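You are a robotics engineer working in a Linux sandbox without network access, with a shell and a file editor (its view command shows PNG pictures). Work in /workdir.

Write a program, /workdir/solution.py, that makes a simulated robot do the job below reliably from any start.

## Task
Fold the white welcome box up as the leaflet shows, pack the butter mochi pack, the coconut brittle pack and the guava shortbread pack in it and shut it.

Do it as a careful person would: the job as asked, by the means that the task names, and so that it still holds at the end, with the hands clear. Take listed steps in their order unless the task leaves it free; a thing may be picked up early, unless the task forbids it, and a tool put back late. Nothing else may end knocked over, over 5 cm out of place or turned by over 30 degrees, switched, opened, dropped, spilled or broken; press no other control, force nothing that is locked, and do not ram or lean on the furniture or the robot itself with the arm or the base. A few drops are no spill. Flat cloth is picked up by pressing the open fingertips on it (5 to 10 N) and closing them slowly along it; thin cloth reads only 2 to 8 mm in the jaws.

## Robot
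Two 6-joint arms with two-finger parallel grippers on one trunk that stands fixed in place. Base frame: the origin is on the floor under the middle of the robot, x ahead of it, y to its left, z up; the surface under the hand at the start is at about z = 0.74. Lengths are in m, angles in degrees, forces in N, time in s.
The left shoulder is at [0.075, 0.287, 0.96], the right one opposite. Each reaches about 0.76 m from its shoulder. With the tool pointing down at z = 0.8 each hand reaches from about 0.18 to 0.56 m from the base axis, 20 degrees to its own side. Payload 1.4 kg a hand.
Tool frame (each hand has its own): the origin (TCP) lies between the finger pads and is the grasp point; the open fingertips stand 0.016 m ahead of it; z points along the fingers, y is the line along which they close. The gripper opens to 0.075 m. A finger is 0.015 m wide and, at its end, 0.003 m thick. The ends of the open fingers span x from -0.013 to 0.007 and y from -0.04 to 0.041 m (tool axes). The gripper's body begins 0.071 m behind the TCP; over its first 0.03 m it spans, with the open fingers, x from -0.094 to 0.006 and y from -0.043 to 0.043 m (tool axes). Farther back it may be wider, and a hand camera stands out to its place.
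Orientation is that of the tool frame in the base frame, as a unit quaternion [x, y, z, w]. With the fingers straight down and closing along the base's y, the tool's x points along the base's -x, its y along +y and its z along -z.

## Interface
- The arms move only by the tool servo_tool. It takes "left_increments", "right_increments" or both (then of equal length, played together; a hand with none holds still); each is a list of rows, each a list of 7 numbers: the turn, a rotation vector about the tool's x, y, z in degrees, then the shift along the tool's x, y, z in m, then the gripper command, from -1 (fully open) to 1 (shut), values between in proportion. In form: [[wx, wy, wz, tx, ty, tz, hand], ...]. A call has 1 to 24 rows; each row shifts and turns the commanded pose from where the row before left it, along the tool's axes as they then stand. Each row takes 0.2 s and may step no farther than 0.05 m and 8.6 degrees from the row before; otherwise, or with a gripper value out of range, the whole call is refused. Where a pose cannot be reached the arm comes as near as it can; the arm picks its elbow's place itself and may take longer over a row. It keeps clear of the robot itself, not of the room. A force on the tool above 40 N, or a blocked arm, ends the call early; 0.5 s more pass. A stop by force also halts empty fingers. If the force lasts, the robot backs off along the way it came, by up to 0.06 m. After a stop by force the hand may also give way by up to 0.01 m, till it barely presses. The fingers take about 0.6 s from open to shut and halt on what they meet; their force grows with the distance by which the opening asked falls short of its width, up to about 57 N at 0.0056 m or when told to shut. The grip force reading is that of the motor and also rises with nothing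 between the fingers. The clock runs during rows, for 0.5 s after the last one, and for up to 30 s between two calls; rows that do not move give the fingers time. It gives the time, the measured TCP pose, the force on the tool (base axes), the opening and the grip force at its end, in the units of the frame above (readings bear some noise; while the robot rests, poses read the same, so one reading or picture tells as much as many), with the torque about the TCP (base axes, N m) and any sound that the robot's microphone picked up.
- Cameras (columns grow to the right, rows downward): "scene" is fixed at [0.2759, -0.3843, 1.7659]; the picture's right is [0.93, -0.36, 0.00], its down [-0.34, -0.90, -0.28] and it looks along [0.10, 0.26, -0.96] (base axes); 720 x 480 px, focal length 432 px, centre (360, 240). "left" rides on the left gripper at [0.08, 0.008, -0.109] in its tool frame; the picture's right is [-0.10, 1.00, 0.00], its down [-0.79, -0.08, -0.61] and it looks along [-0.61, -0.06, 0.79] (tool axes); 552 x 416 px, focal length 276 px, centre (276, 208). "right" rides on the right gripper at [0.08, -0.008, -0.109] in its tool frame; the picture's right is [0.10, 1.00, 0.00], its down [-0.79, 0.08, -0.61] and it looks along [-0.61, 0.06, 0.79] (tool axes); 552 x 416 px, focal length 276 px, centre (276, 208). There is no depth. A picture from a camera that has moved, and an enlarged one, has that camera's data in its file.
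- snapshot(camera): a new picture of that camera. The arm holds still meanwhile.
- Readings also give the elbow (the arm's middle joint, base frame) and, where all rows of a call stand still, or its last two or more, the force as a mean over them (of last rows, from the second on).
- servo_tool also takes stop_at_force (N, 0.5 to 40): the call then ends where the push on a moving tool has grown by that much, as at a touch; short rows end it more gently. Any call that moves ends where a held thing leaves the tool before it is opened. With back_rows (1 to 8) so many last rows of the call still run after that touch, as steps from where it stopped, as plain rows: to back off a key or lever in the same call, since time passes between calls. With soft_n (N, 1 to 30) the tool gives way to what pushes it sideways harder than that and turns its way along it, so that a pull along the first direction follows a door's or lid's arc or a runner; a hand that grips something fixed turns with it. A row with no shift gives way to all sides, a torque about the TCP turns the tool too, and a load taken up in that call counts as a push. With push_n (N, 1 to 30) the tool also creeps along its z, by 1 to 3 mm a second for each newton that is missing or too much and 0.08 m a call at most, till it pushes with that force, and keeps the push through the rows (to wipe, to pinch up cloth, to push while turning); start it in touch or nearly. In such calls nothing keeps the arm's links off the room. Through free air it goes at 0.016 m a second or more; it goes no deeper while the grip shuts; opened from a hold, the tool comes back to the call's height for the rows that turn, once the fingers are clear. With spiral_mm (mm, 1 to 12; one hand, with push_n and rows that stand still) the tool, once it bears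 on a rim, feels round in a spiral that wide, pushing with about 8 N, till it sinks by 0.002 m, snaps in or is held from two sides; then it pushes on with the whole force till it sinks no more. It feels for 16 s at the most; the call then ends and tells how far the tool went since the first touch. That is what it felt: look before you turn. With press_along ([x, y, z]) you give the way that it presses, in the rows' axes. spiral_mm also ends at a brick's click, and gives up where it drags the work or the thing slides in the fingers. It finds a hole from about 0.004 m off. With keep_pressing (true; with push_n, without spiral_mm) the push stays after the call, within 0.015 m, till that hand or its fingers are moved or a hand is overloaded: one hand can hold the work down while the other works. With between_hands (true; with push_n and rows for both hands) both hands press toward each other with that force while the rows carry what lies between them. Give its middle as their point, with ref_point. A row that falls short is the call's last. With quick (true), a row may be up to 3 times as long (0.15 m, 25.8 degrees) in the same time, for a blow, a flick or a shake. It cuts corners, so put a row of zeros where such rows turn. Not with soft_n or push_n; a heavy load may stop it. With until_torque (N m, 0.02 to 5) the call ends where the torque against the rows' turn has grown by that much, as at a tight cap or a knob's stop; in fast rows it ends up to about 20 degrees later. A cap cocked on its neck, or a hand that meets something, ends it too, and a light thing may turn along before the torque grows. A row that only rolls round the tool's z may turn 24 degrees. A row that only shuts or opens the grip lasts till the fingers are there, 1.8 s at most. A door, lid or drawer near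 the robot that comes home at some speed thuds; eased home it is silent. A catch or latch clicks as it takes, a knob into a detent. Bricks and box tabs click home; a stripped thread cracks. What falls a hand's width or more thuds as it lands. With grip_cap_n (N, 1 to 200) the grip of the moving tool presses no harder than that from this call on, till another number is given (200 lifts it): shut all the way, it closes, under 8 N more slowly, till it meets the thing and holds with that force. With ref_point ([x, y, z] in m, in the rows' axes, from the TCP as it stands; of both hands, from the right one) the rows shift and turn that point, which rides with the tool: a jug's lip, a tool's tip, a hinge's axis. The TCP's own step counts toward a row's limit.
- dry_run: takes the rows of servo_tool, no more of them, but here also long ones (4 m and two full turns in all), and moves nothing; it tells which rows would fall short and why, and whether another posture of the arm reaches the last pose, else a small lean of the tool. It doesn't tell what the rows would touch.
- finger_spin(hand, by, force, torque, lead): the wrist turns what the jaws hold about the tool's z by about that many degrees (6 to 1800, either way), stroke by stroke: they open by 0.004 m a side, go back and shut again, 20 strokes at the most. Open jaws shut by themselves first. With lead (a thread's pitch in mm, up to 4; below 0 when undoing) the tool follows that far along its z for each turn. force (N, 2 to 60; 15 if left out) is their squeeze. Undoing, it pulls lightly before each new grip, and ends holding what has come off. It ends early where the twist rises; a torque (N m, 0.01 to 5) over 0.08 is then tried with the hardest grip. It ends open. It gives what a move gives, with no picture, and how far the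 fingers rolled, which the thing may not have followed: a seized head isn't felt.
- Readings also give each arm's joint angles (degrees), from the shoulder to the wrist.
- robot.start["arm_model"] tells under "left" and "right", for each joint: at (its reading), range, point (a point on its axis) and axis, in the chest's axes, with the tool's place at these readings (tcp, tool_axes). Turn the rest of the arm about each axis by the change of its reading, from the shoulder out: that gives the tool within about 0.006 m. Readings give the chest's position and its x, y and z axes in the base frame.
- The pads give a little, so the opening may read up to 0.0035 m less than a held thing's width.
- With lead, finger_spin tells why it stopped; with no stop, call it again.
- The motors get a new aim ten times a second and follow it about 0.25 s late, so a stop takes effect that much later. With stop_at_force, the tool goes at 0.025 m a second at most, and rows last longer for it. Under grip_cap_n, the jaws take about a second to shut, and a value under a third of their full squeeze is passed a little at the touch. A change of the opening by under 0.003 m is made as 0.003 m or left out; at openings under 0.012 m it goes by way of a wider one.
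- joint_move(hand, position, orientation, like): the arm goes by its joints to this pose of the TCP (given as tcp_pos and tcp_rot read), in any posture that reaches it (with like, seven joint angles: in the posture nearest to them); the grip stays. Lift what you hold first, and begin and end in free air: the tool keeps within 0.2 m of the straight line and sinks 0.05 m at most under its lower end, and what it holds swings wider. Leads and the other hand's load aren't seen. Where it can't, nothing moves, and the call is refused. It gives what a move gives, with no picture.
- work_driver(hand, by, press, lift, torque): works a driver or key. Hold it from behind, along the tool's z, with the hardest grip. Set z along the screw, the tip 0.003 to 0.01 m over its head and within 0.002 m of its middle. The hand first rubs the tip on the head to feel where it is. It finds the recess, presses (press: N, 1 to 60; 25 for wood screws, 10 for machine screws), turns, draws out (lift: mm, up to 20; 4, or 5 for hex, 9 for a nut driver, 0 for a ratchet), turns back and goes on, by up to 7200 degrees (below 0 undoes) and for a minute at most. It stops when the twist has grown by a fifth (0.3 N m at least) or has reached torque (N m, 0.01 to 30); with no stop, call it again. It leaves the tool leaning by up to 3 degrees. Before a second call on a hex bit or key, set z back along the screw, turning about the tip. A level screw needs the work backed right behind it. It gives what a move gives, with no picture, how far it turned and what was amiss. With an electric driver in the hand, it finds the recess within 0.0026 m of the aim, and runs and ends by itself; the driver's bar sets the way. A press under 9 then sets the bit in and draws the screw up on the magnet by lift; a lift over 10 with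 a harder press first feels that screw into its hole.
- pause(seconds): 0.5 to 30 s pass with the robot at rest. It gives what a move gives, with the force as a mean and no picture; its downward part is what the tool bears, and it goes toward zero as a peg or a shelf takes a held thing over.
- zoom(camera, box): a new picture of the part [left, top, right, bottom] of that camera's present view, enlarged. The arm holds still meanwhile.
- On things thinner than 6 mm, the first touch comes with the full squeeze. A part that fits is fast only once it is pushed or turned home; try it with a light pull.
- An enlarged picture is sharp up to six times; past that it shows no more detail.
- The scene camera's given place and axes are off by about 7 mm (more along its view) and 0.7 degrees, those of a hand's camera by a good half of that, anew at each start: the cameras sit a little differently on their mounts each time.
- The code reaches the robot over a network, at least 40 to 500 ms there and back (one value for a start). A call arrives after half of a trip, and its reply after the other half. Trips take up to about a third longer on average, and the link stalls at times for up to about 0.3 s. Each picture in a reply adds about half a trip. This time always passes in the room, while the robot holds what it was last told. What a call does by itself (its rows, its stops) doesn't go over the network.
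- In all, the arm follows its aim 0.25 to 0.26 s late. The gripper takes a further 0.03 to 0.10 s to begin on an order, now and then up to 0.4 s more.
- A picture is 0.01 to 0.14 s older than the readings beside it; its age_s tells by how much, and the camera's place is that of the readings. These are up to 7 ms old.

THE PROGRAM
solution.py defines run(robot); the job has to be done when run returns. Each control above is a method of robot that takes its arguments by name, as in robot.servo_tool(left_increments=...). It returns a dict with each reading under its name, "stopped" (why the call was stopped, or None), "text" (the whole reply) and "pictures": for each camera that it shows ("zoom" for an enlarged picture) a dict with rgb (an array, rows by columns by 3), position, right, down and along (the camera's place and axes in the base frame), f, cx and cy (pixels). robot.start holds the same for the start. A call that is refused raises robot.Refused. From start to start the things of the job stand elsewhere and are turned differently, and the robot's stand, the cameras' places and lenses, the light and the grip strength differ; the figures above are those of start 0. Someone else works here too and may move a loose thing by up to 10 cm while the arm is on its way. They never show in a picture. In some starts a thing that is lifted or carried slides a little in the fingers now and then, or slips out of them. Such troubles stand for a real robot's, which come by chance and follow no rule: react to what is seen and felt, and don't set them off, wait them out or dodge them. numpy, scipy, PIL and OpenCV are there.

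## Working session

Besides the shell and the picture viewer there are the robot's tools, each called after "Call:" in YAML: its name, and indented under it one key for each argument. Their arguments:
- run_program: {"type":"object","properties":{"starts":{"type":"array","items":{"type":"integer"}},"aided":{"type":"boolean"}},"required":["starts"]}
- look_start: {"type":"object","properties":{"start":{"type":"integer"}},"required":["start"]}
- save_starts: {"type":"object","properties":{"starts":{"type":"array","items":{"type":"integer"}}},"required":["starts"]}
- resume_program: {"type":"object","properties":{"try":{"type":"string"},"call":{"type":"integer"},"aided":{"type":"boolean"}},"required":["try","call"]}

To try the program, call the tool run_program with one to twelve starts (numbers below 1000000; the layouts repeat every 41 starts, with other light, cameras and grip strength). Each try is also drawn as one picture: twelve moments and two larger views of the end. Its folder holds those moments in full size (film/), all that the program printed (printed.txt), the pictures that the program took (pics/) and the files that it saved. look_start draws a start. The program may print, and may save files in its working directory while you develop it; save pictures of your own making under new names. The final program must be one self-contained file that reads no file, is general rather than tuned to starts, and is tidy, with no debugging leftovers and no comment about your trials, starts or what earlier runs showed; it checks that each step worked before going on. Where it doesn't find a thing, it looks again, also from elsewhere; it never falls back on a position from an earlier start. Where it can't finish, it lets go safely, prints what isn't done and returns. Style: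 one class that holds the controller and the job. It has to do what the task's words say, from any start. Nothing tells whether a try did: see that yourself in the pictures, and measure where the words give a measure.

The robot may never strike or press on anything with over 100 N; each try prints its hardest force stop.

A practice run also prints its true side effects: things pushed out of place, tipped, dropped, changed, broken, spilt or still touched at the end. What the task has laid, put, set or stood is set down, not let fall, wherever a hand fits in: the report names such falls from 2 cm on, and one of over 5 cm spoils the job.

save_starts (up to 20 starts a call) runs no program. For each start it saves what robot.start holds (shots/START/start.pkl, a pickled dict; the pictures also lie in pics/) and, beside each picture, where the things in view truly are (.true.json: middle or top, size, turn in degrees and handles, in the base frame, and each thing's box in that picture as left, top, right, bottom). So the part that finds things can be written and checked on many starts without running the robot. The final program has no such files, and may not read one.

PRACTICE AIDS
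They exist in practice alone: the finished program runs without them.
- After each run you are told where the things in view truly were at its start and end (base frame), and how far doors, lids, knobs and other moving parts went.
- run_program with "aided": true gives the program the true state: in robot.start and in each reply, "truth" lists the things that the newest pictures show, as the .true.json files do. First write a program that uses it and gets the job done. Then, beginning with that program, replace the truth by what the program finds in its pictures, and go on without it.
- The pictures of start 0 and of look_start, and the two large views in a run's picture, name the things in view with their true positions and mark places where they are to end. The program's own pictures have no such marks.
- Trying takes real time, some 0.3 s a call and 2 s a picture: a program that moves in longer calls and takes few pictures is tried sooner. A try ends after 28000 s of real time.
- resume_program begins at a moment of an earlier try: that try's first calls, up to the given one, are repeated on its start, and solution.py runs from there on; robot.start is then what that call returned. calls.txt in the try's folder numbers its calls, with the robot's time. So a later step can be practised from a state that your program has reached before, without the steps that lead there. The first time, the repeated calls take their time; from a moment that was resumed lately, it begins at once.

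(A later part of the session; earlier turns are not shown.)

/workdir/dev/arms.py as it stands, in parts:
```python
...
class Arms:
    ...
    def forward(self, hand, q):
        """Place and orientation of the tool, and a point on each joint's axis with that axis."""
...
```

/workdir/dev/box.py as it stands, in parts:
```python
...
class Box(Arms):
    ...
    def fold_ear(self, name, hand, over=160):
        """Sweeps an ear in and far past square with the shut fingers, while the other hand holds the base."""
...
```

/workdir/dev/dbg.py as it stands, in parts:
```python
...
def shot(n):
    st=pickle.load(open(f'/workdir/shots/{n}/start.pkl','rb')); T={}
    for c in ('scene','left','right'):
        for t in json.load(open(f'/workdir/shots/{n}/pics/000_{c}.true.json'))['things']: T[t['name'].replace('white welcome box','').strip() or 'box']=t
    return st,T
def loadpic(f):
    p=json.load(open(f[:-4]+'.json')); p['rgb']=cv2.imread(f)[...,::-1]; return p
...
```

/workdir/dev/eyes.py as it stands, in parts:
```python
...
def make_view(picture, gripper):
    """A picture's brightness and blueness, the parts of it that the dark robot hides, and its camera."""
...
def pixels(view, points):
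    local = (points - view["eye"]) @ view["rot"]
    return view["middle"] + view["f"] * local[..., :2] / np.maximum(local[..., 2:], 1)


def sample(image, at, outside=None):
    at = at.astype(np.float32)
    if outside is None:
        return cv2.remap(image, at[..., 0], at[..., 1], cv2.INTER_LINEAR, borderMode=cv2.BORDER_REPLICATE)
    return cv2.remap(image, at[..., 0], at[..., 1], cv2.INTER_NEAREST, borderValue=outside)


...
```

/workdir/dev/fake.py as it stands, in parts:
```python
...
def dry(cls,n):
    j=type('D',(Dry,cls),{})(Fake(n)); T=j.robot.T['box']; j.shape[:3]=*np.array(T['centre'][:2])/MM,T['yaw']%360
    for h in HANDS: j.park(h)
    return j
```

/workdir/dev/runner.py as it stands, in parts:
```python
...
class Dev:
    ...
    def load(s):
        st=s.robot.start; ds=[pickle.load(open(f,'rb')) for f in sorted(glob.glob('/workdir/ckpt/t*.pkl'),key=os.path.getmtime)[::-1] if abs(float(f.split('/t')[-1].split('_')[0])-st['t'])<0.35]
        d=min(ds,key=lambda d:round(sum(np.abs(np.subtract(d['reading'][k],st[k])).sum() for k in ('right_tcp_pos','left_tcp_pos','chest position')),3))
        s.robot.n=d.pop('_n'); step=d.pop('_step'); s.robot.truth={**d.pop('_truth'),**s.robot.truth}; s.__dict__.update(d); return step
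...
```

View /workdir/pics/t.png

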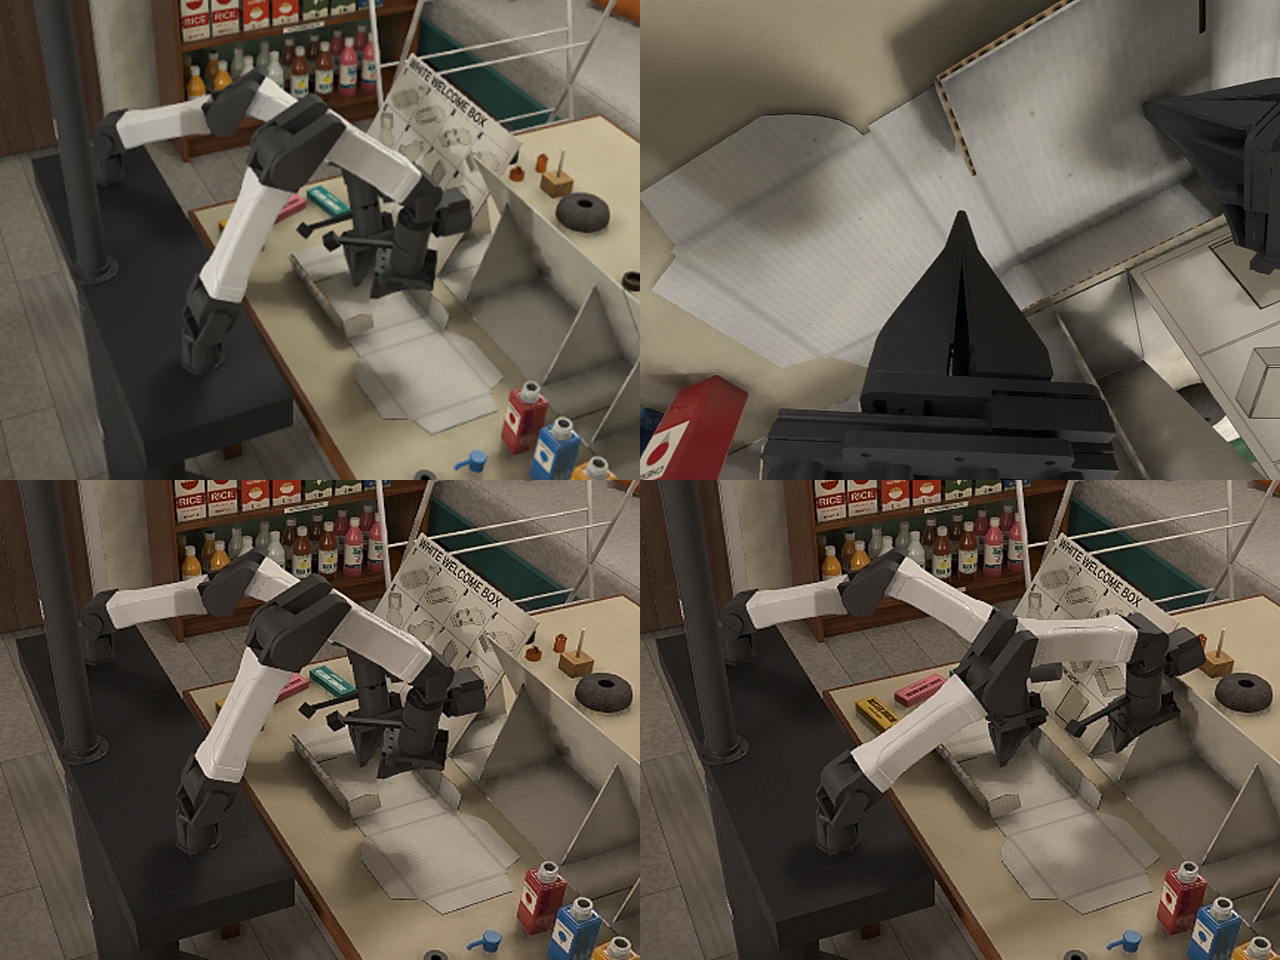

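```bash
cd /workdir/dev; python - <<'E'
from dbg import *
np.set_printoptions(precision=3)
for n in range(20):
    st,T=shot(n); print(n,T['box']['centre'][:2],T['box']['yaw'],T.get('leaflet',{}).get('centre'),T.get('leaflet',{}).get('size'), round(T['leaflet']['centre'][0]-T['box']['centre'][0],3) if 'leaflet' in T else '')
v=make_view(loadpic('/workdir/runs/083_start6/pics/441_scene.png'),False)
def ray(u,w): 
    px=np.array([180+u*432/640,24+(w-480)*336/480]); return v['rot']@np.r_[(px-v['middle'])/v['f'],1]
for (b,t) in (((478,778),(503,678)),((610,885),(623,772))):
    r=ray(*b); p=v['eye']+r*(740-v['eye'][2])/r[2]; r=ray(*t); s=((p-v['eye'])[:2]@r[:2])/(r[:2]@r[:2]); print(p,v['eye']+s*r)
for f in ('0412','0413','0410'):
    try: d=pickle.load(open('/workdir/runs/083_start6/look%s.pkl'%f,'rb')); print(f,d['views'][0]['tool'],np.degrees(d['views'][0]['q']))
    except Exception as e: pass
E
ls ../runs/083_start6/look04*
```

```text
0 [0.503, -0.211] 170.0 None None 
1 [0.462, -0.087] 145.0 None None 
2 [0.478, -0.1] 169.0 None None 
3 [0.464, -0.207] 154.0 None None 
4 [0.424, -0.199] 158.0 None None 
5 [0.519, -0.19] 170.0 None None 
6 [0.404, -0.141] 162.0 None None 
7 [0.433, -0.182] -157.0 None None 
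8 [0.493, -0.238] 167.0 None None 
9 [0.467, -0.248] 146.0 None None 
10 [0.466, -0.078] -154.0 None None 
11 [0.452, -0.168] 175.0 None None 
12 [0.466, -0.237] 180.0 None None 
13 [0.414, -0.212] -153.0 None None 
14 [0.492, -0.24] 152.0 None None 
15 [0.379, -0.133] -174.0 None None 
16 [0.419, -0.211] 161.0 None None 
17 [0.413, -0.199] -176.0 None None 
18 [0.485, -0.26] 156.0 None None 
19 [0.424, -0.077] -165.0 None None 
[ 658.989 -182.324  740.   ] [ 668.181 -189.591  970.074]
[ 700.783 -517.856  740.   ] [ 679.595 -494.92   973.104]
0413 (array([ 0.576, -0.263,  0.865]), array([[-0.974, -0.046,  0.223],
       [-0.004,  0.983,  0.184],
       [-0.227,  0.179, -0.957]])) [ 0.8 62.4 35.8 68.5 79.5  0.5]
0410 (array([ 0.397, -0.254,  0.855]), array([[-0.857,  0.516,  0.011],
       [ 0.509,  0.842,  0.179],
       [ 0.083,  0.159, -0.984]])) [ -1.   27.8 100.5  51.2  79.6  30.1]
../runs/083_start6/look0410.pkl
../runs/083_start6/look0413.pkl
../runs/083_start6/look0432.pkl
../runs/083_start6/look0435.pkl
../runs/083_start6/look0453.pkl
../runs/083_start6/look0456.pkl
../runs/083_start6/look0474.pkl
../runs/083_start6/look0483.pkl
```

```bash
cd /workdir/dev; python - <<'E'
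from fake import *
import pickle
np.set_printoptions(precision=3,suppress=True,linewidth=200)
for f in ('0413','0432','0435'):
    d=pickle.load(open('/workdir/runs/083_start6/look%s.pkl'%f,'rb')); v=d['views'][0]; print(f,v['tool'][0],v['tool'][1][:,2],np.degrees(v['q']),d['prior'][:9],d['true'][:3],d['found'][:9])
j=dry(Box,6); d=pickle.load(open('/workdir/runs/083_start6/look0413.pkl','rb')); j.shape=d['prior'].copy(); j.robot.path=[]
j.fold_ear('left back ear','right')
for h,p,rot,q in j.robot.path[8:30]: print(p,rot[:,2],np.degrees(q).round(),j.forward(h,q)[2][4])
E
```

```text
0413 [ 0.576 -0.263  0.865] [ 0.223  0.184 -0.957] [ 0.8 62.4 35.8 68.5 79.5  0.5] [ 448.745 -137.698  181.661   77.2     85.969   -0.31    -7.385   88.      -7.086] [ 445. -140.  181.] [ 446.244 -136.725  182.019   77.2     84.325   -0.31    -7.385   88.      -6.781]
0432 [ 0.49  -0.256  0.86 ] [ 0.033  0.164 -0.986] [ 2.  48.1 64.1 65.6 80.5  2.7] [ 446.244 -136.725  182.019   77.2     84.325   -0.31    -7.385   88.      -6.781] [ 395. -108.  165.] [ 395.    -108.     165.      77.2     84.25    -0.31    -7.385   88.005    2.2  ]
0435 [ 0.445 -0.268  0.862] [-0.068  0.157 -0.985] [-0.8 42.6 74.8 66.6 81.  14.7] [ 395.    -108.     165.      77.2     84.25    -0.31    -7.385   88.005    2.2  ] [ 395. -108.  165.] [ 397.592 -105.559  165.662   77.2     83.919   -0.31    -7.385   88.005    1.997]

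[ 0.463 -0.315  0.897] [ 0.156  0.098 -0.983] [-5. 33. 81. 58. 84.  4.] [ 0.52  -0.342  1.072]
[ 0.49  -0.302  0.888] [ 0.169  0.119 -0.978] [-3. 39. 73. 59. 83.  3.] [ 0.544 -0.329  1.064]
[ 0.517 -0.289  0.879] [ 0.181  0.14  -0.973] [-2. 45. 65. 60. 82.  2.] [ 0.569 -0.317  1.055]
[ 0.544 -0.276  0.87 ] [ 0.191  0.163 -0.968] [-1. 52. 54. 63. 81.  2.] [ 0.594 -0.305  1.046]
[ 0.57  -0.263  0.86 ] [ 0.199  0.187 -0.962] [ 1. 62. 37. 69. 79.  1.] [ 0.619 -0.293  1.037]
[ 0.57  -0.263  0.86 ] [ 0.199  0.187 -0.962] [ 1. 62. 37. 69. 79.  1.] [ 0.619 -0.293  1.037]
[ 0.57  -0.263  0.86 ] [ 0.199  0.187 -0.962] [ 1. 62. 37. 69. 79.  1.] [ 0.619 -0.293  1.037]
[ 0.57  -0.263  0.86 ] [ 0.199  0.187 -0.962] [ 1. 62. 37. 69. 79.  1.] [ 0.619 -0.293  1.037]
[ 0.57  -0.263  0.86 ] [ 0.199  0.187 -0.962] [ 1. 62. 37. 69. 79.  1.] [ 0.619 -0.293  1.037]
[ 0.57  -0.263  0.86 ] [ 0.199  0.187 -0.962] [ 1. 62. 37. 69. 79.  1.] [ 0.619 -0.293  1.037]
[ 0.57  -0.263  0.86 ] [ 0.199  0.187 -0.962] [ 1. 62. 37. 69. 79.  1.] [ 0.619 -0.293  1.037]
[ 0.571 -0.263  0.849] [ 0.178  0.185 -0.966] [ 1. 65. 35. 70. 79.  1.] [ 0.623 -0.293  1.025]
[ 0.571 -0.263  0.837] [ 0.157  0.184 -0.97 ] [ 1. 68. 31. 71. 80.  1.] [ 0.627 -0.293  1.011]
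[ 0.571 -0.263  0.829] [ 0.142  0.183 -0.973] [ 1. 70. 28. 73. 80.  1.] [ 0.63  -0.292  1.003]
[ 0.571 -0.263  0.823] [ 0.132  0.182 -0.974] [ 1. 73. 25. 74. 80.  1.] [ 0.632 -0.292  0.996]
[ 0.571 -0.263  0.813] [ 0.132  0.182 -0.974] [ 1. 72. 29. 71. 80.  1.] [ 0.632 -0.292  0.986]
[ 0.571 -0.263  0.805] [ 0.132  0.182 -0.974] [ 1. 72. 31. 69. 80.  1.] [ 0.632 -0.292  0.978]
[ 0.571 -0.263  0.798] [ 0.132  0.182 -0.974] [ 1. 72. 33. 68. 80.  1.] [ 0.632 -0.292  0.971]
[ 0.571 -0.263  0.79 ] [ 0.132  0.182 -0.974] [ 1. 72. 34. 66. 80.  1.] [ 0.632 -0.292  0.963]
[ 0.571 -0.263  0.783] [ 0.132  0.182 -0.974] [ 1. 72. 35. 65. 80.  1.] [ 0.632 -0.292  0.956]
[ 0.571 -0.263  0.775] [ 0.132  0.182 -0.974] [ 1. 73. 36. 63. 80.  1.] [ 0.632 -0.292  0.948]
[ 0.571 -0.263  0.768] [ 0.132  0.182 -0.974] [ 1. 73. 37. 62. 80.  1.] [ 0.632 -0.292  0.941]
```

```bash
cd /workdir/dev; cat > t_shelf.py <<'E'
from dbg import *
ims=[]
for n in range(20):
    st,T=shot(n); v=make_view(st['pictures']['scene'],False)
    ys,xs=np.meshgrid(np.arange(300,-700,-4.),np.arange(850,150,-4.))
    z=np.where(xs>550,970,740); P=np.stack([xs,ys,z],-1); at=pixels(v,P)
    im=np.clip(sample(v['rgb'],at,(0,0,0))-6,0,255)[...,::-1].astype('u1').copy()
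    for x,c in ((600,(0,0,255)),(650,(0,255,0)),(700,(255,0,0)),(250,(0,0,255)),(300,(0,255,0))): im[(850-x)//4,::3]=c
    cv2.putText(im,'%d %.2f'%(n,T['box']['centre'][0]),(2,170),0,0.45,(0,255,255),1); ims.append(im)
cv2.imwrite('/workdir/pics/t.png',cv2.resize(np.vstack([np.hstack(ims[i:i+5]) for i in range(0,20,5)]),None,fx=1.25,fy=1.25))
E
python t_shelf.py
```

```text
(no output)
```

View /workdir/pics/t.png

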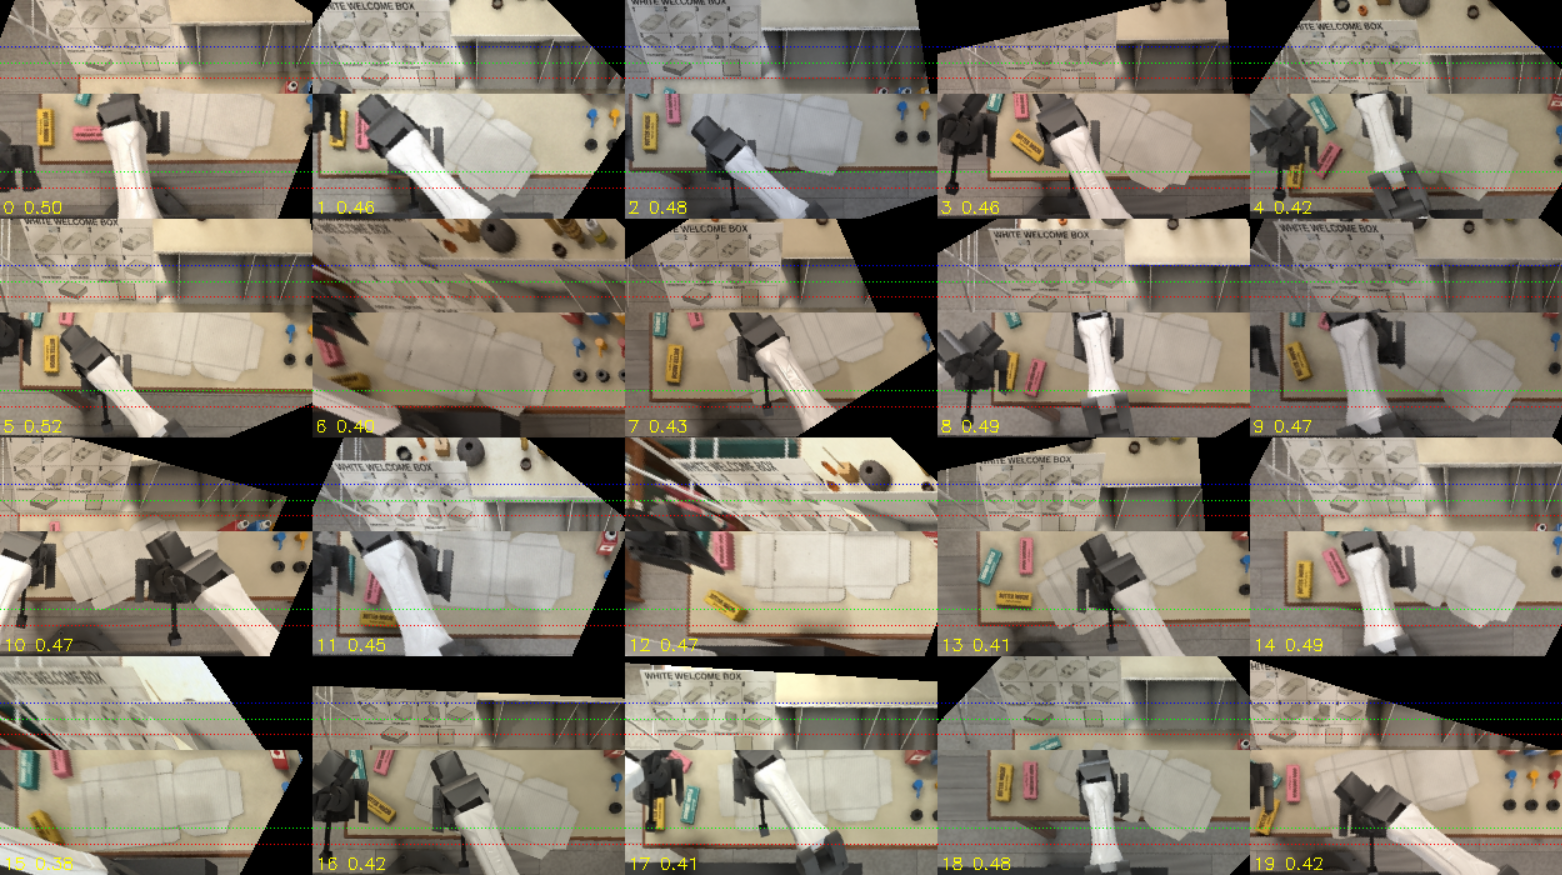

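```bash
cd /workdir/runs; f(){ sed -E 's/ +L[lr] 0\.[78][0-9] \([-0-9.,]+\);//g; s/([0-9]+\/){3,5}  //g; s/ease [0-9.-]+ //; s/\/F[0-9]+//g' ; }; awk '/== seat/{f=1} f' 083_start0/log.txt | f | cut -c1-420; for s in 5 2; do echo "### $s"; awk '/== calibrate/{f=1} f' 083_start$s/log.txt | awk '/== fold_sides/{print;exit} {print}' | f | cut -c1-330; done; for s in 5 2 6 0; do head -2 083_start$s/log.txt | cut -c1-200; sed -n 3p 083_start$s/log.txt | cut -c1-200; done
```

```text
== seat [538] t811 [0.448, -0.227] -173.0  fw=66 lbe=90 lfe=100 ls=79 rbe=88 rfe=100 rs=84 wt=84
0/0/0/2/1/1/2/1/2/2/0/ lid flap (0, 1) up 0.1; -3:0/w52<-27,61,-4> -3:0/w52 -3:0/w52 -3:0/w45<1,-4,0> -3:0/w45 99:44/w36   Lr 0.70 (-8,-10,-1.5) lf=21+3;
 lid flap (0, 1) up -1.2; 0:-0/w75 0:-0/w75 0:-0/w75 0:0/w67 0:0/w59 0:0/w50<0,-2,1> 0:0/w42 0:1/w34 0:8/w24 99:8/w16   Lr 0.74 (-5,-9,-2.5) lf=8+4;
 lid flap (0, 1) up -1.4; 0:-0/w74<-2,-1,2> 0:-0/w74 0:-0/w74 0:-0/w66 0:0/w58 0:0/w50 0:0/w41 0:2/w33 0:8/w23 99:8/w13   Lr 0.74 (-5,-8,-2.0) lf=8+4;
 lid flap (0, 1) up -1.5; 0:0/w75<-4,-1,2> 0:0/w75 0:0/w75 0:1/w75 99:12/w34   Lr 0.74 (-6,-9,-2.0) lf=12+4;
 lid flap (0, 1) up -1.4; 0:10/w75<-3,-6,2> 0:10/w75 0:10/w75 0:11/w74 99:100/w46   Lr 0.73 (-6,-8,-1.9) lf=56-0;
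 lid flap (0, 1) up -1.5; 0:56/w74<-3,-2,1> 0:56/w74 0:56/w74 10:75/w66 14:78/w66 18:88/w61 22:95/w58 26:100/w56 29:108/w51 33:115/w47 36:122/w43 99:122/w43   Lr 0.76 (-7,-9,-0.8) lf=71+1;

== fold_flap [773] t1141 [0.412, -0.183] -169.0  fw=61 lbe=90 lfe=98 ls=79 lf=71 rbe=88 rfe=100 rs=83 wt=84
1/1/1/Lr 0.62 (3,-8,2.6);Lr 0.85 (-1,-5,-1.8) fw=54+7; left lid wing (0, -1) up -1.2; -3:0/w52<11,18,-8> -3:0/w52 -3:0/w52 -3:0/w43 -3:1/w41<2,0,0> -3:1/w41 99:8/w27   Lr 0.74 (-8,-9,-0.6) llw=8-0;
 left lid wing (0, 1) up -0.7; -3:7/w52<5,1,3> -3:7/w52 -3:7/w52 -3:1/w43<1,-2,1> -3:1/w35 -3:1/w32 -3:2/w32 99:0/w20   Lr 0.78 (-3,-8,-2.2) llw=6-6;
 left lid wing (0, 1) up -0.8; -3:5/w51<-1,-8,4> -3:5/w51 -3:5/w51 -3:1/w42<3,0,1> -3:1/w34 -3:1/w32 -3:1/w32 99:0/w20   Lr 0.73 (-3,-9,-1.7) llw=6-8;
   left lid wing (0, 1) up 1.3; -3:3/w52<32,11,-5> -3:3/w52 -3:3/w52  >>917 stopped in row 2 (right hand): the force on the tool passed its limit at 40 N 
-3:2/w45 -3:2/w36 -3:0/w28 -3:0/w20 -3:0/w12 -3:0/w4 99:0/w0<-42,-15,6>   Lr 0.69 (-2,-8,-1.9) llw=6-12;
 left lid wing (0, 1) up -1.0; -3:6/w51<5,7,-4> -3:6/w51 -3:6/w51 -3:1/w42 -3:1/w35<2,-1,1> -3:2/w35 99:44/w35   Lr 0.73 (-4,-6,-1.4) llw=21+1;
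 left lid wing (0, -1) up -2.8; 0:21/w75<-2,0,0> 0:21/w75 0:21/w75 0:21/w65 0:22/w64 0:23/w64 99:125/w26   Lr 0.75 (-7,-9,-1.1) llw=72-2;
 left lid wing (0, -1) up -3.0; 0:72/w75<-3,3,-1> 0:72/w75 0:72/w75 9:72/w74 16:75/w69 23:88/w63 29:106/w52 33:123/w42 34:141/w31 25:155/w25 0:172/w19 99:172/w19   Lr 0.79 (-7,-8,-0.7) llw=100-0;
  Lr 0.64 (-6,-6,-1.0);1/1/1/1/1/1/1/ right lid wing (0, 1) up 1.8; -3:1/w53<13,-1,-7> -3:1/w53 -3:1/w53 -3:1/w46 -3:1/w46 99:0/w33   Lr 0.77 (-5,-10,-2.0) rlw=0-0;
 right lid wing (0, 1) up 1.2; -3:0/w53<-3,1,0> -3:0/w53 -3:0/w53 -3:0/w44 -3:2/w44 99:38/w36   Lr 0.77 (-5,-9,-1.5) rlw=17-3;
 right lid wing (0, 1) up 1.2; 0:17/w75 0:17/w75 0:17/w75 0:17/w67 0:18/w62 0:19/w62 99:65/w42   Lr 0.79 (-5,-10,-1.5) rlw=34-2;
 right lid wing (0, 1) up 1.1; 0:34/w75<-2,2,-1> 0:34/w75 0:34/w75 0:34/w67 0:43/w58 0:58/w49 0:70/w41 0:83/w32 0:89/w30 99:136/w19   Lr 0.79 (-5,-10,-2.0) rlw=78-2;
 right lid wing (0, 1) up 1.3; 0:78/w75<-3,1,0> 0:78/w75 0:78/w75 9:78/w74 16:78/w68 23:84/w61 29:96/w55 32:115/w42 32:133/w32 25:153/w23 0:172/w18 99:172/w18   Lr 0.82 (-6,-8,-1.6) rlw=100+2;

== fold_wings [1195] t1751 [0.415, -0.161] -179.0  fw=54 lbe=90 lfe=98 llw=100 ls=78 lf=71 rbe=88 rfe=99 rlw=100 rs=84 wt=84
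 >>1202 left : row 1 (row 1: the arm can't take that pose from this posture; short by 0.006 m and 0.0 degree
11/2/7/12/ >>1208 left : row 2 (row 2: the arm can't take that pose from this posture; short by 0.01 m and 3.0 degrees
0:83/w0/F-1<-18,14,1>   Lr 0.66 (-6,-16,-1.8) fw=46+9 wt=95-12; w 2.5; -0,2,71,92,100 d3 F-4<3,-1,2>; -0,4,71,92,100 d3 F-3; -0,4,71,92,100 d1 F-2; -0,4,71,91,100 d3 F-2; -0,2,71,92,100 d2 F-1;  >>1224 right : row 3 (row 3: the arm would meet the other arm; short by 0.006 m and 1.0 degrees)
-0,2,71,91,100 d14 F-1; -0,10,71,90,100 d3 F-2; -0,8,71,90,100 d2 F-1; 
== raise_lid [1229] t1806 [0.414, -0.151] -176.0  bw=24 fw=46 iw=2 lbe=90 lfe=98 llw=100 ls=78 lf=71 rbe=88 rfe=99 rlw=90 rs=83 wt=95
### 5
== calibrate [41] t104 [0.519, -0.19] 170.0  
1/0/1/1/0:0/w75<0,0,0> right side (0, -1) up 1.5; -3:0/w61 -3:0/w61 -3:0/w61 -3:0/w52<-2,0,0> -3:0/w52 99:35/w44   Lr 0.83 (-5,-1,0.4) rs=13-3;
 right side (0, -1) up 0.9; 0:13/w74 0:13/w74 0:13/w74 0:13/w66 0:14/w64 0:14/w64 99:51/w48<5,-1,0>   Lr 0.82 (-4,-0,-0.1) rs=25-3;
 right side (0, -1) up 1.5; 0:25/w75 0:25/w75 0:25/w75 0:25/w66 0:27/w60 0:27/w60 99:84/w41   Lr 0.81 (-5,-1,-0.0) rs=46-2;
 right side (0, -1) up 1.4; 0:46/w75 0:46/w75 0:46/w75 14:56/w62 23:68/w58 32:76/w52 32:80/w42<4,0,-1> 32:93/w29<3,-1,0> 32:106/w18<4,0,0> 32:118/w9 32:118/w9 99:118/w9   Lr 0.77 (-5,-1,-0.1) rs=69-1;
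 right side (0, 1) up 1.2; 0:69/w75 0:69/w75 0:69/w75 11:69/w74 18:70/w70 25:80/w65 32:92/w58 32:107/w46 32:120/w35 32:137/w27 32:140/w19<4,-2,-1> 99:141/w19   Lr 0.87 (-5,-0,0.0) rs=84+8;
0/1/1/ left side (0, 1) up 0.4; -3:0/w60<-68,3,5> -3:0/w60 -3:0/w60 -3:0/w53 -3:1/w53 99:15/w40<-3,-1,0>   Lr 0.79 (-4,-3,0.5) ls=15-1;
 left side (0, 1) up 1.1; 0:15/w75 0:15/w74 0:15/w74 0:15/w66 0:16/w65 0:17/w65 99:59/w43<-20,-3,2>   Lr 0.77 (-4,-3,0.2) ls=34-2;
 left side (0, 1) up 0.9; 0:34/w75<-3,-1,0> 0:34/w75 0:34/w75 0:34/w66 0:46/w58 0:59/w48 0:71/w39 0:82/w30 0:88/w26 99:128/w22   Lr 0.82 (-4,-3,0.4) ls=73-1;
 left side (0, 1) up 1.3; 0:73/w75 0:73/w75 0:73/w75 11:73/w74 17:73/w74 24:81/w68 30:93/w60 36:104/w53 42:115/w45<-2,-1,0> 44:131/w33<-3,0,0>  >>327 stopped in row 2 (right hand): the held thing left the tool
44:126/w24<-4,1,1> 99:134/w24   Lr 0.79 (-5,-3,0.4) ls=78+0;
2/1/0/2/2/1/2/2/2/0/2/1/
== fold_sides [376] t524 [0.414, -0.188] 180.0  ls=78 rs=84
### 2
== calibrate [41] t126 [0.478, -0.1] 169.0  
1/1/1/1/0:0/w75<0,0,0> right side (0, -1) up 0.9; -3:0/w61 -3:0/w61 -3:0/w61 -3:0/w52 -3:1/w51<-2,1,0> 99:36/w44<2,-1,0>   Lr 0.80 (3,0,-0.0) rs=14-2;
 right side (12, -1) up 0.4; 0:14/w75 0:14/w75 0:14/w75 0:14/w66 0:15/w63 0:16/w63 99:53/w47<4,0,0>   Lr 0.78 (4,-1,-0.3) rs=26-4;
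 right side (12, -1) up 0.3; 0:26/w75 0:26/w75 0:26/w75 0:26/w66 0:28/w60 0:28/w60 99:84/w42   Lr 0.78 (4,-1,-0.3) rs=47-3;
 right side (12, -1) up -0.1; 0:47/w75 0:47/w75 0:47/w75 14:59/w60 23:72/w56 32:85/w51 32:95/w41 32:109/w30 32:124/w18 32:136/w12 32:137/w12 99:137/w12   Lr 0.78 (4,-1,-0.3) rs=81-1;
1/0/1/ left side (0, 1) up -1.0; -3:0/w60<-53,-4,7> -3:0/w60 -3:0/w60 -3:-0/w54 -3:1/w54 99:14/w38<-2,0,0>   Lr 0.74 (3,-4,0.1) ls=14-0;
 left side (0, 1) up -1.1; 0:14/w75 0:14/w75 0:14/w75 0:14/w68 0:16/w68 99:59/w44<-22,-3,1>   Lr 0.74 (3,-3,-0.1) ls=35-1;
 left side (0, 1) up -0.5; 0:35/w75 0:35/w75 0:35/w75 0:34/w65 0:47/w58 0:60/w48 0:72/w39 0:84/w29 0:90/w26 99:128/w22<-2,-1,0>   Lr 0.78 (2,-2,0.1) ls=74-2;
 left side (0, 1) up -0.6; 0:74/w75 0:74/w75 0:74/w75 11:74/w74 17:74/w74 24:84/w67 30:95/w61 36:107/w52 42:120/w44 44:133/w33 44:143/w25<-2,-1,0> 99:145/w24   Lr 0.78 (3,-3,0.3) ls=86+8 lfe=-10+10 lbe=-10+10;
0/1/1/1/
== fold_sides [333] t580 [0.423, -0.103] -180.0  lbe=-10 lfe=-10 ls=86 rs=81
   blank [ 502.7 -187.4  169.7] 0.8122623459223524; 
== find_blank [4] t10 [0.519, -0.19] 170.0  
0.92 0.92 0.91 0.87 0.84 0.93 0.92 0.91 0.88 0.93 0.85 0.84 0.88 0.93 0.91 
   blank [463.  -99.9 169. ] 0.8629534876699351; 
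== find_blank [4] t12 [0.478, -0.1] 169.0  
0.90 0.90 0.89 0.82 0.84 0.90 0.91 0.89 0.87 0.89 0.83 0.91 0.86 0.84 0.90 0.90 
   blank [ 419.1 -131.6  162. ] 0.7995280347815432; 
== find_blank [4] t10 [0.404, -0.141] 162.0  
0.94 0.93 0.93 0.90 0.90 0.94 0.94 0.91 0.94 0.90 0.91 0.91 0.91 0.93 0.92 
   blank [ 510.3 -219.2  170.5] 0.8015039704703559; 
== find_blank [4] t11 [0.503, -0.211] 170.0  
0.92 0.92 0.90 0.86 0.85 0.92 0.93 0.92 0.90 0.93 0.88 0.88 0.88 0.92 0.92 
```

```bash
cd /workdir/runs; awk '/== seat/{f=1} f' 083_start0/log.txt | sed -n 2,4p | cut -c1-520; ls 083_start0/look0[56]*.pkl | xargs -n1 basename | tr '\n' ' '; cat ../dev/t_look.py
```

```text
  Lr 0.71 (-4,-4,-2.5);0/0/0/2/  Lr 0.82 (-3,-2,-2.1);  Lr 0.84 (-3,-3,-2.1);1/1/2/1/  Lr 0.87 (-3,-3,-1.3);  Lr 0.87 (-3,-4,-1.5);2/2/0/2/  Lr 0.87 (-2,-4,-1.3);  Lr 0.80 (-6,-8,-1.4);2/1/1/1/   lid flap (0, 1) ease 4.4 up 0.1; -3:0/w52/F29<-27,61,-4> -3:0/w52/F29 -3:0/w52/F30 -3:0/w45/F26<1,-4,0> -3:0/w45/F28 99:44/w36/F25   Lr 0.70 (-8,-10,-1.5) lf=21+3;
  Lr 0.82 (-5,-11,-2.1);1/1/2/2/   lid flap (0, 1) ease 4.4 up -1.2; 0:-0/w75/F30 0:-0/w75/F30 0:-0/w75/F28 0:0/w67/F29 0:0/w59/F28 0:0/w50/F28<0,-2,1> 0:0/w42/F27 0:1/w34/F28 0:8/w24/F27 99:8/w16/F24   Lr 0.74 (-5,-9,-2.5) lf=8+4;
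  Lr 0.81 (-6,-10,-2.1);  Lr 0.80 (-6,-10,-1.9);2/1/1/1/   lid flap (0, 1) ease 4.3 up -1.4; 0:-0/w74/F29<-2,-1,2> 0:-0/w74/F29 0:-0/w74/F30 0:-0/w66/F29 0:0/w58/F28 0:0/w50/F28 0:0/w41/F27 0:2/w33/F27 0:8/w23/F29 99:8/w13/F24   Lr 0.74 (-5,-8,-2.0) lf=8+4;
look0524.pkl look0537.pkl look0543.pkl look0554.pkl look0557.pkl look0568.pkl look0571.pkl look0582.pkl look0585.pkl look0610.pkl look0613.pkl look0643.pkl look0646.pkl look0649.pkl look0679.pkl look0682.pkl import sys,glob; sys.path.insert(0,'/workdir/dev')
from dbg import *
fs=sorted(glob.glob('/workdir/runs/%s*/look*.pkl'%sys.argv[1])); print([f[-8:-4] for f in fs]); ims=[]
for k in sys.argv[2:]:
    d=loadlook([f for f in fs if int(f[-8:-4])==int(k)][0]); sh=d['true'].copy(); sh[:3]=d['found'][:3]
    sh,seen,_=refine(d['view'],sh,np.r_[10,10,4,[.01]*14])
    ims.append(show(seen,sh,'%s %s'%(k,' '.join('%.0f'%a for a in sh[3:] if abs(a)>3))))
sheet(ims,3 if len(ims)>4 else 2)
```

```bash
cd /workdir/dev; python t_look.py 083_start0 610 613 643 646 >/dev/null; python - <<'E'
import pickle,numpy as np
np.set_printoptions(precision=3,suppress=True,linewidth=200)
for f in (585,610,613,643,646):
    d=pickle.load(open('/workdir/runs/083_start0/look%04d.pkl'%f,'rb')); v=d['views'][0]; print(f,v['tool'][0],v['tool'][1][:,2],np.degrees(v['q']).round(),d['prior'][:3],d['true'][:3],d['found'][:3],d['found'][-5:])
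E
```

```text
585 [ 0.454 -0.501  0.854] [ 0.018  0.016 -1.   ] [-25.  52.  59.  69.  89. -30.] [ 419.764 -168.702  181.748] [ 422. -165.  183.] [ 415.959 -172.982  181.638] [-0.136  0.355 -0.131  0.018 -0.072]
610 [ 0.451 -0.515  0.855] [ 0.026 -0.049 -0.998] [-25.  50.  62.  66.  92. -30.] [ 415.959 -172.982  181.638] [ 423. -170.  184.] [ 423. -170.  184.] [-0.278  0.19  -0.131 -0.026 24.   ]
613 [ 0.467 -0.484  0.852] [ 0.025 -0.036 -0.999] [-21.  51.  60.  67.  91. -29.] [ 423. -170.  184.] [ 423. -170.  184.] [ 423. -170.  184.] [-0.084  0.242 -0.131  0.037 23.605]
643 [ 0.47  -0.488  0.856] [ 0.03  -0.049 -0.998] [-21.  52.  58.  68.  92. -29.] [ 423. -170.  184.] [ 421. -172.  186.] [ 415.561 -180.556  183.461] [ 0.189  0.399 -0.131  0.128 12.   ]
646 [ 0.459 -0.499  0.853] [ 0.02  -0.043 -0.999] [-23.  51.  60.  67.  92. -30.] [ 415.561 -180.556  183.461] [ 421. -172.  186.] [ 421. -172.  186.] [ 0.067  0.196 -0.131  0.21  11.608]
```

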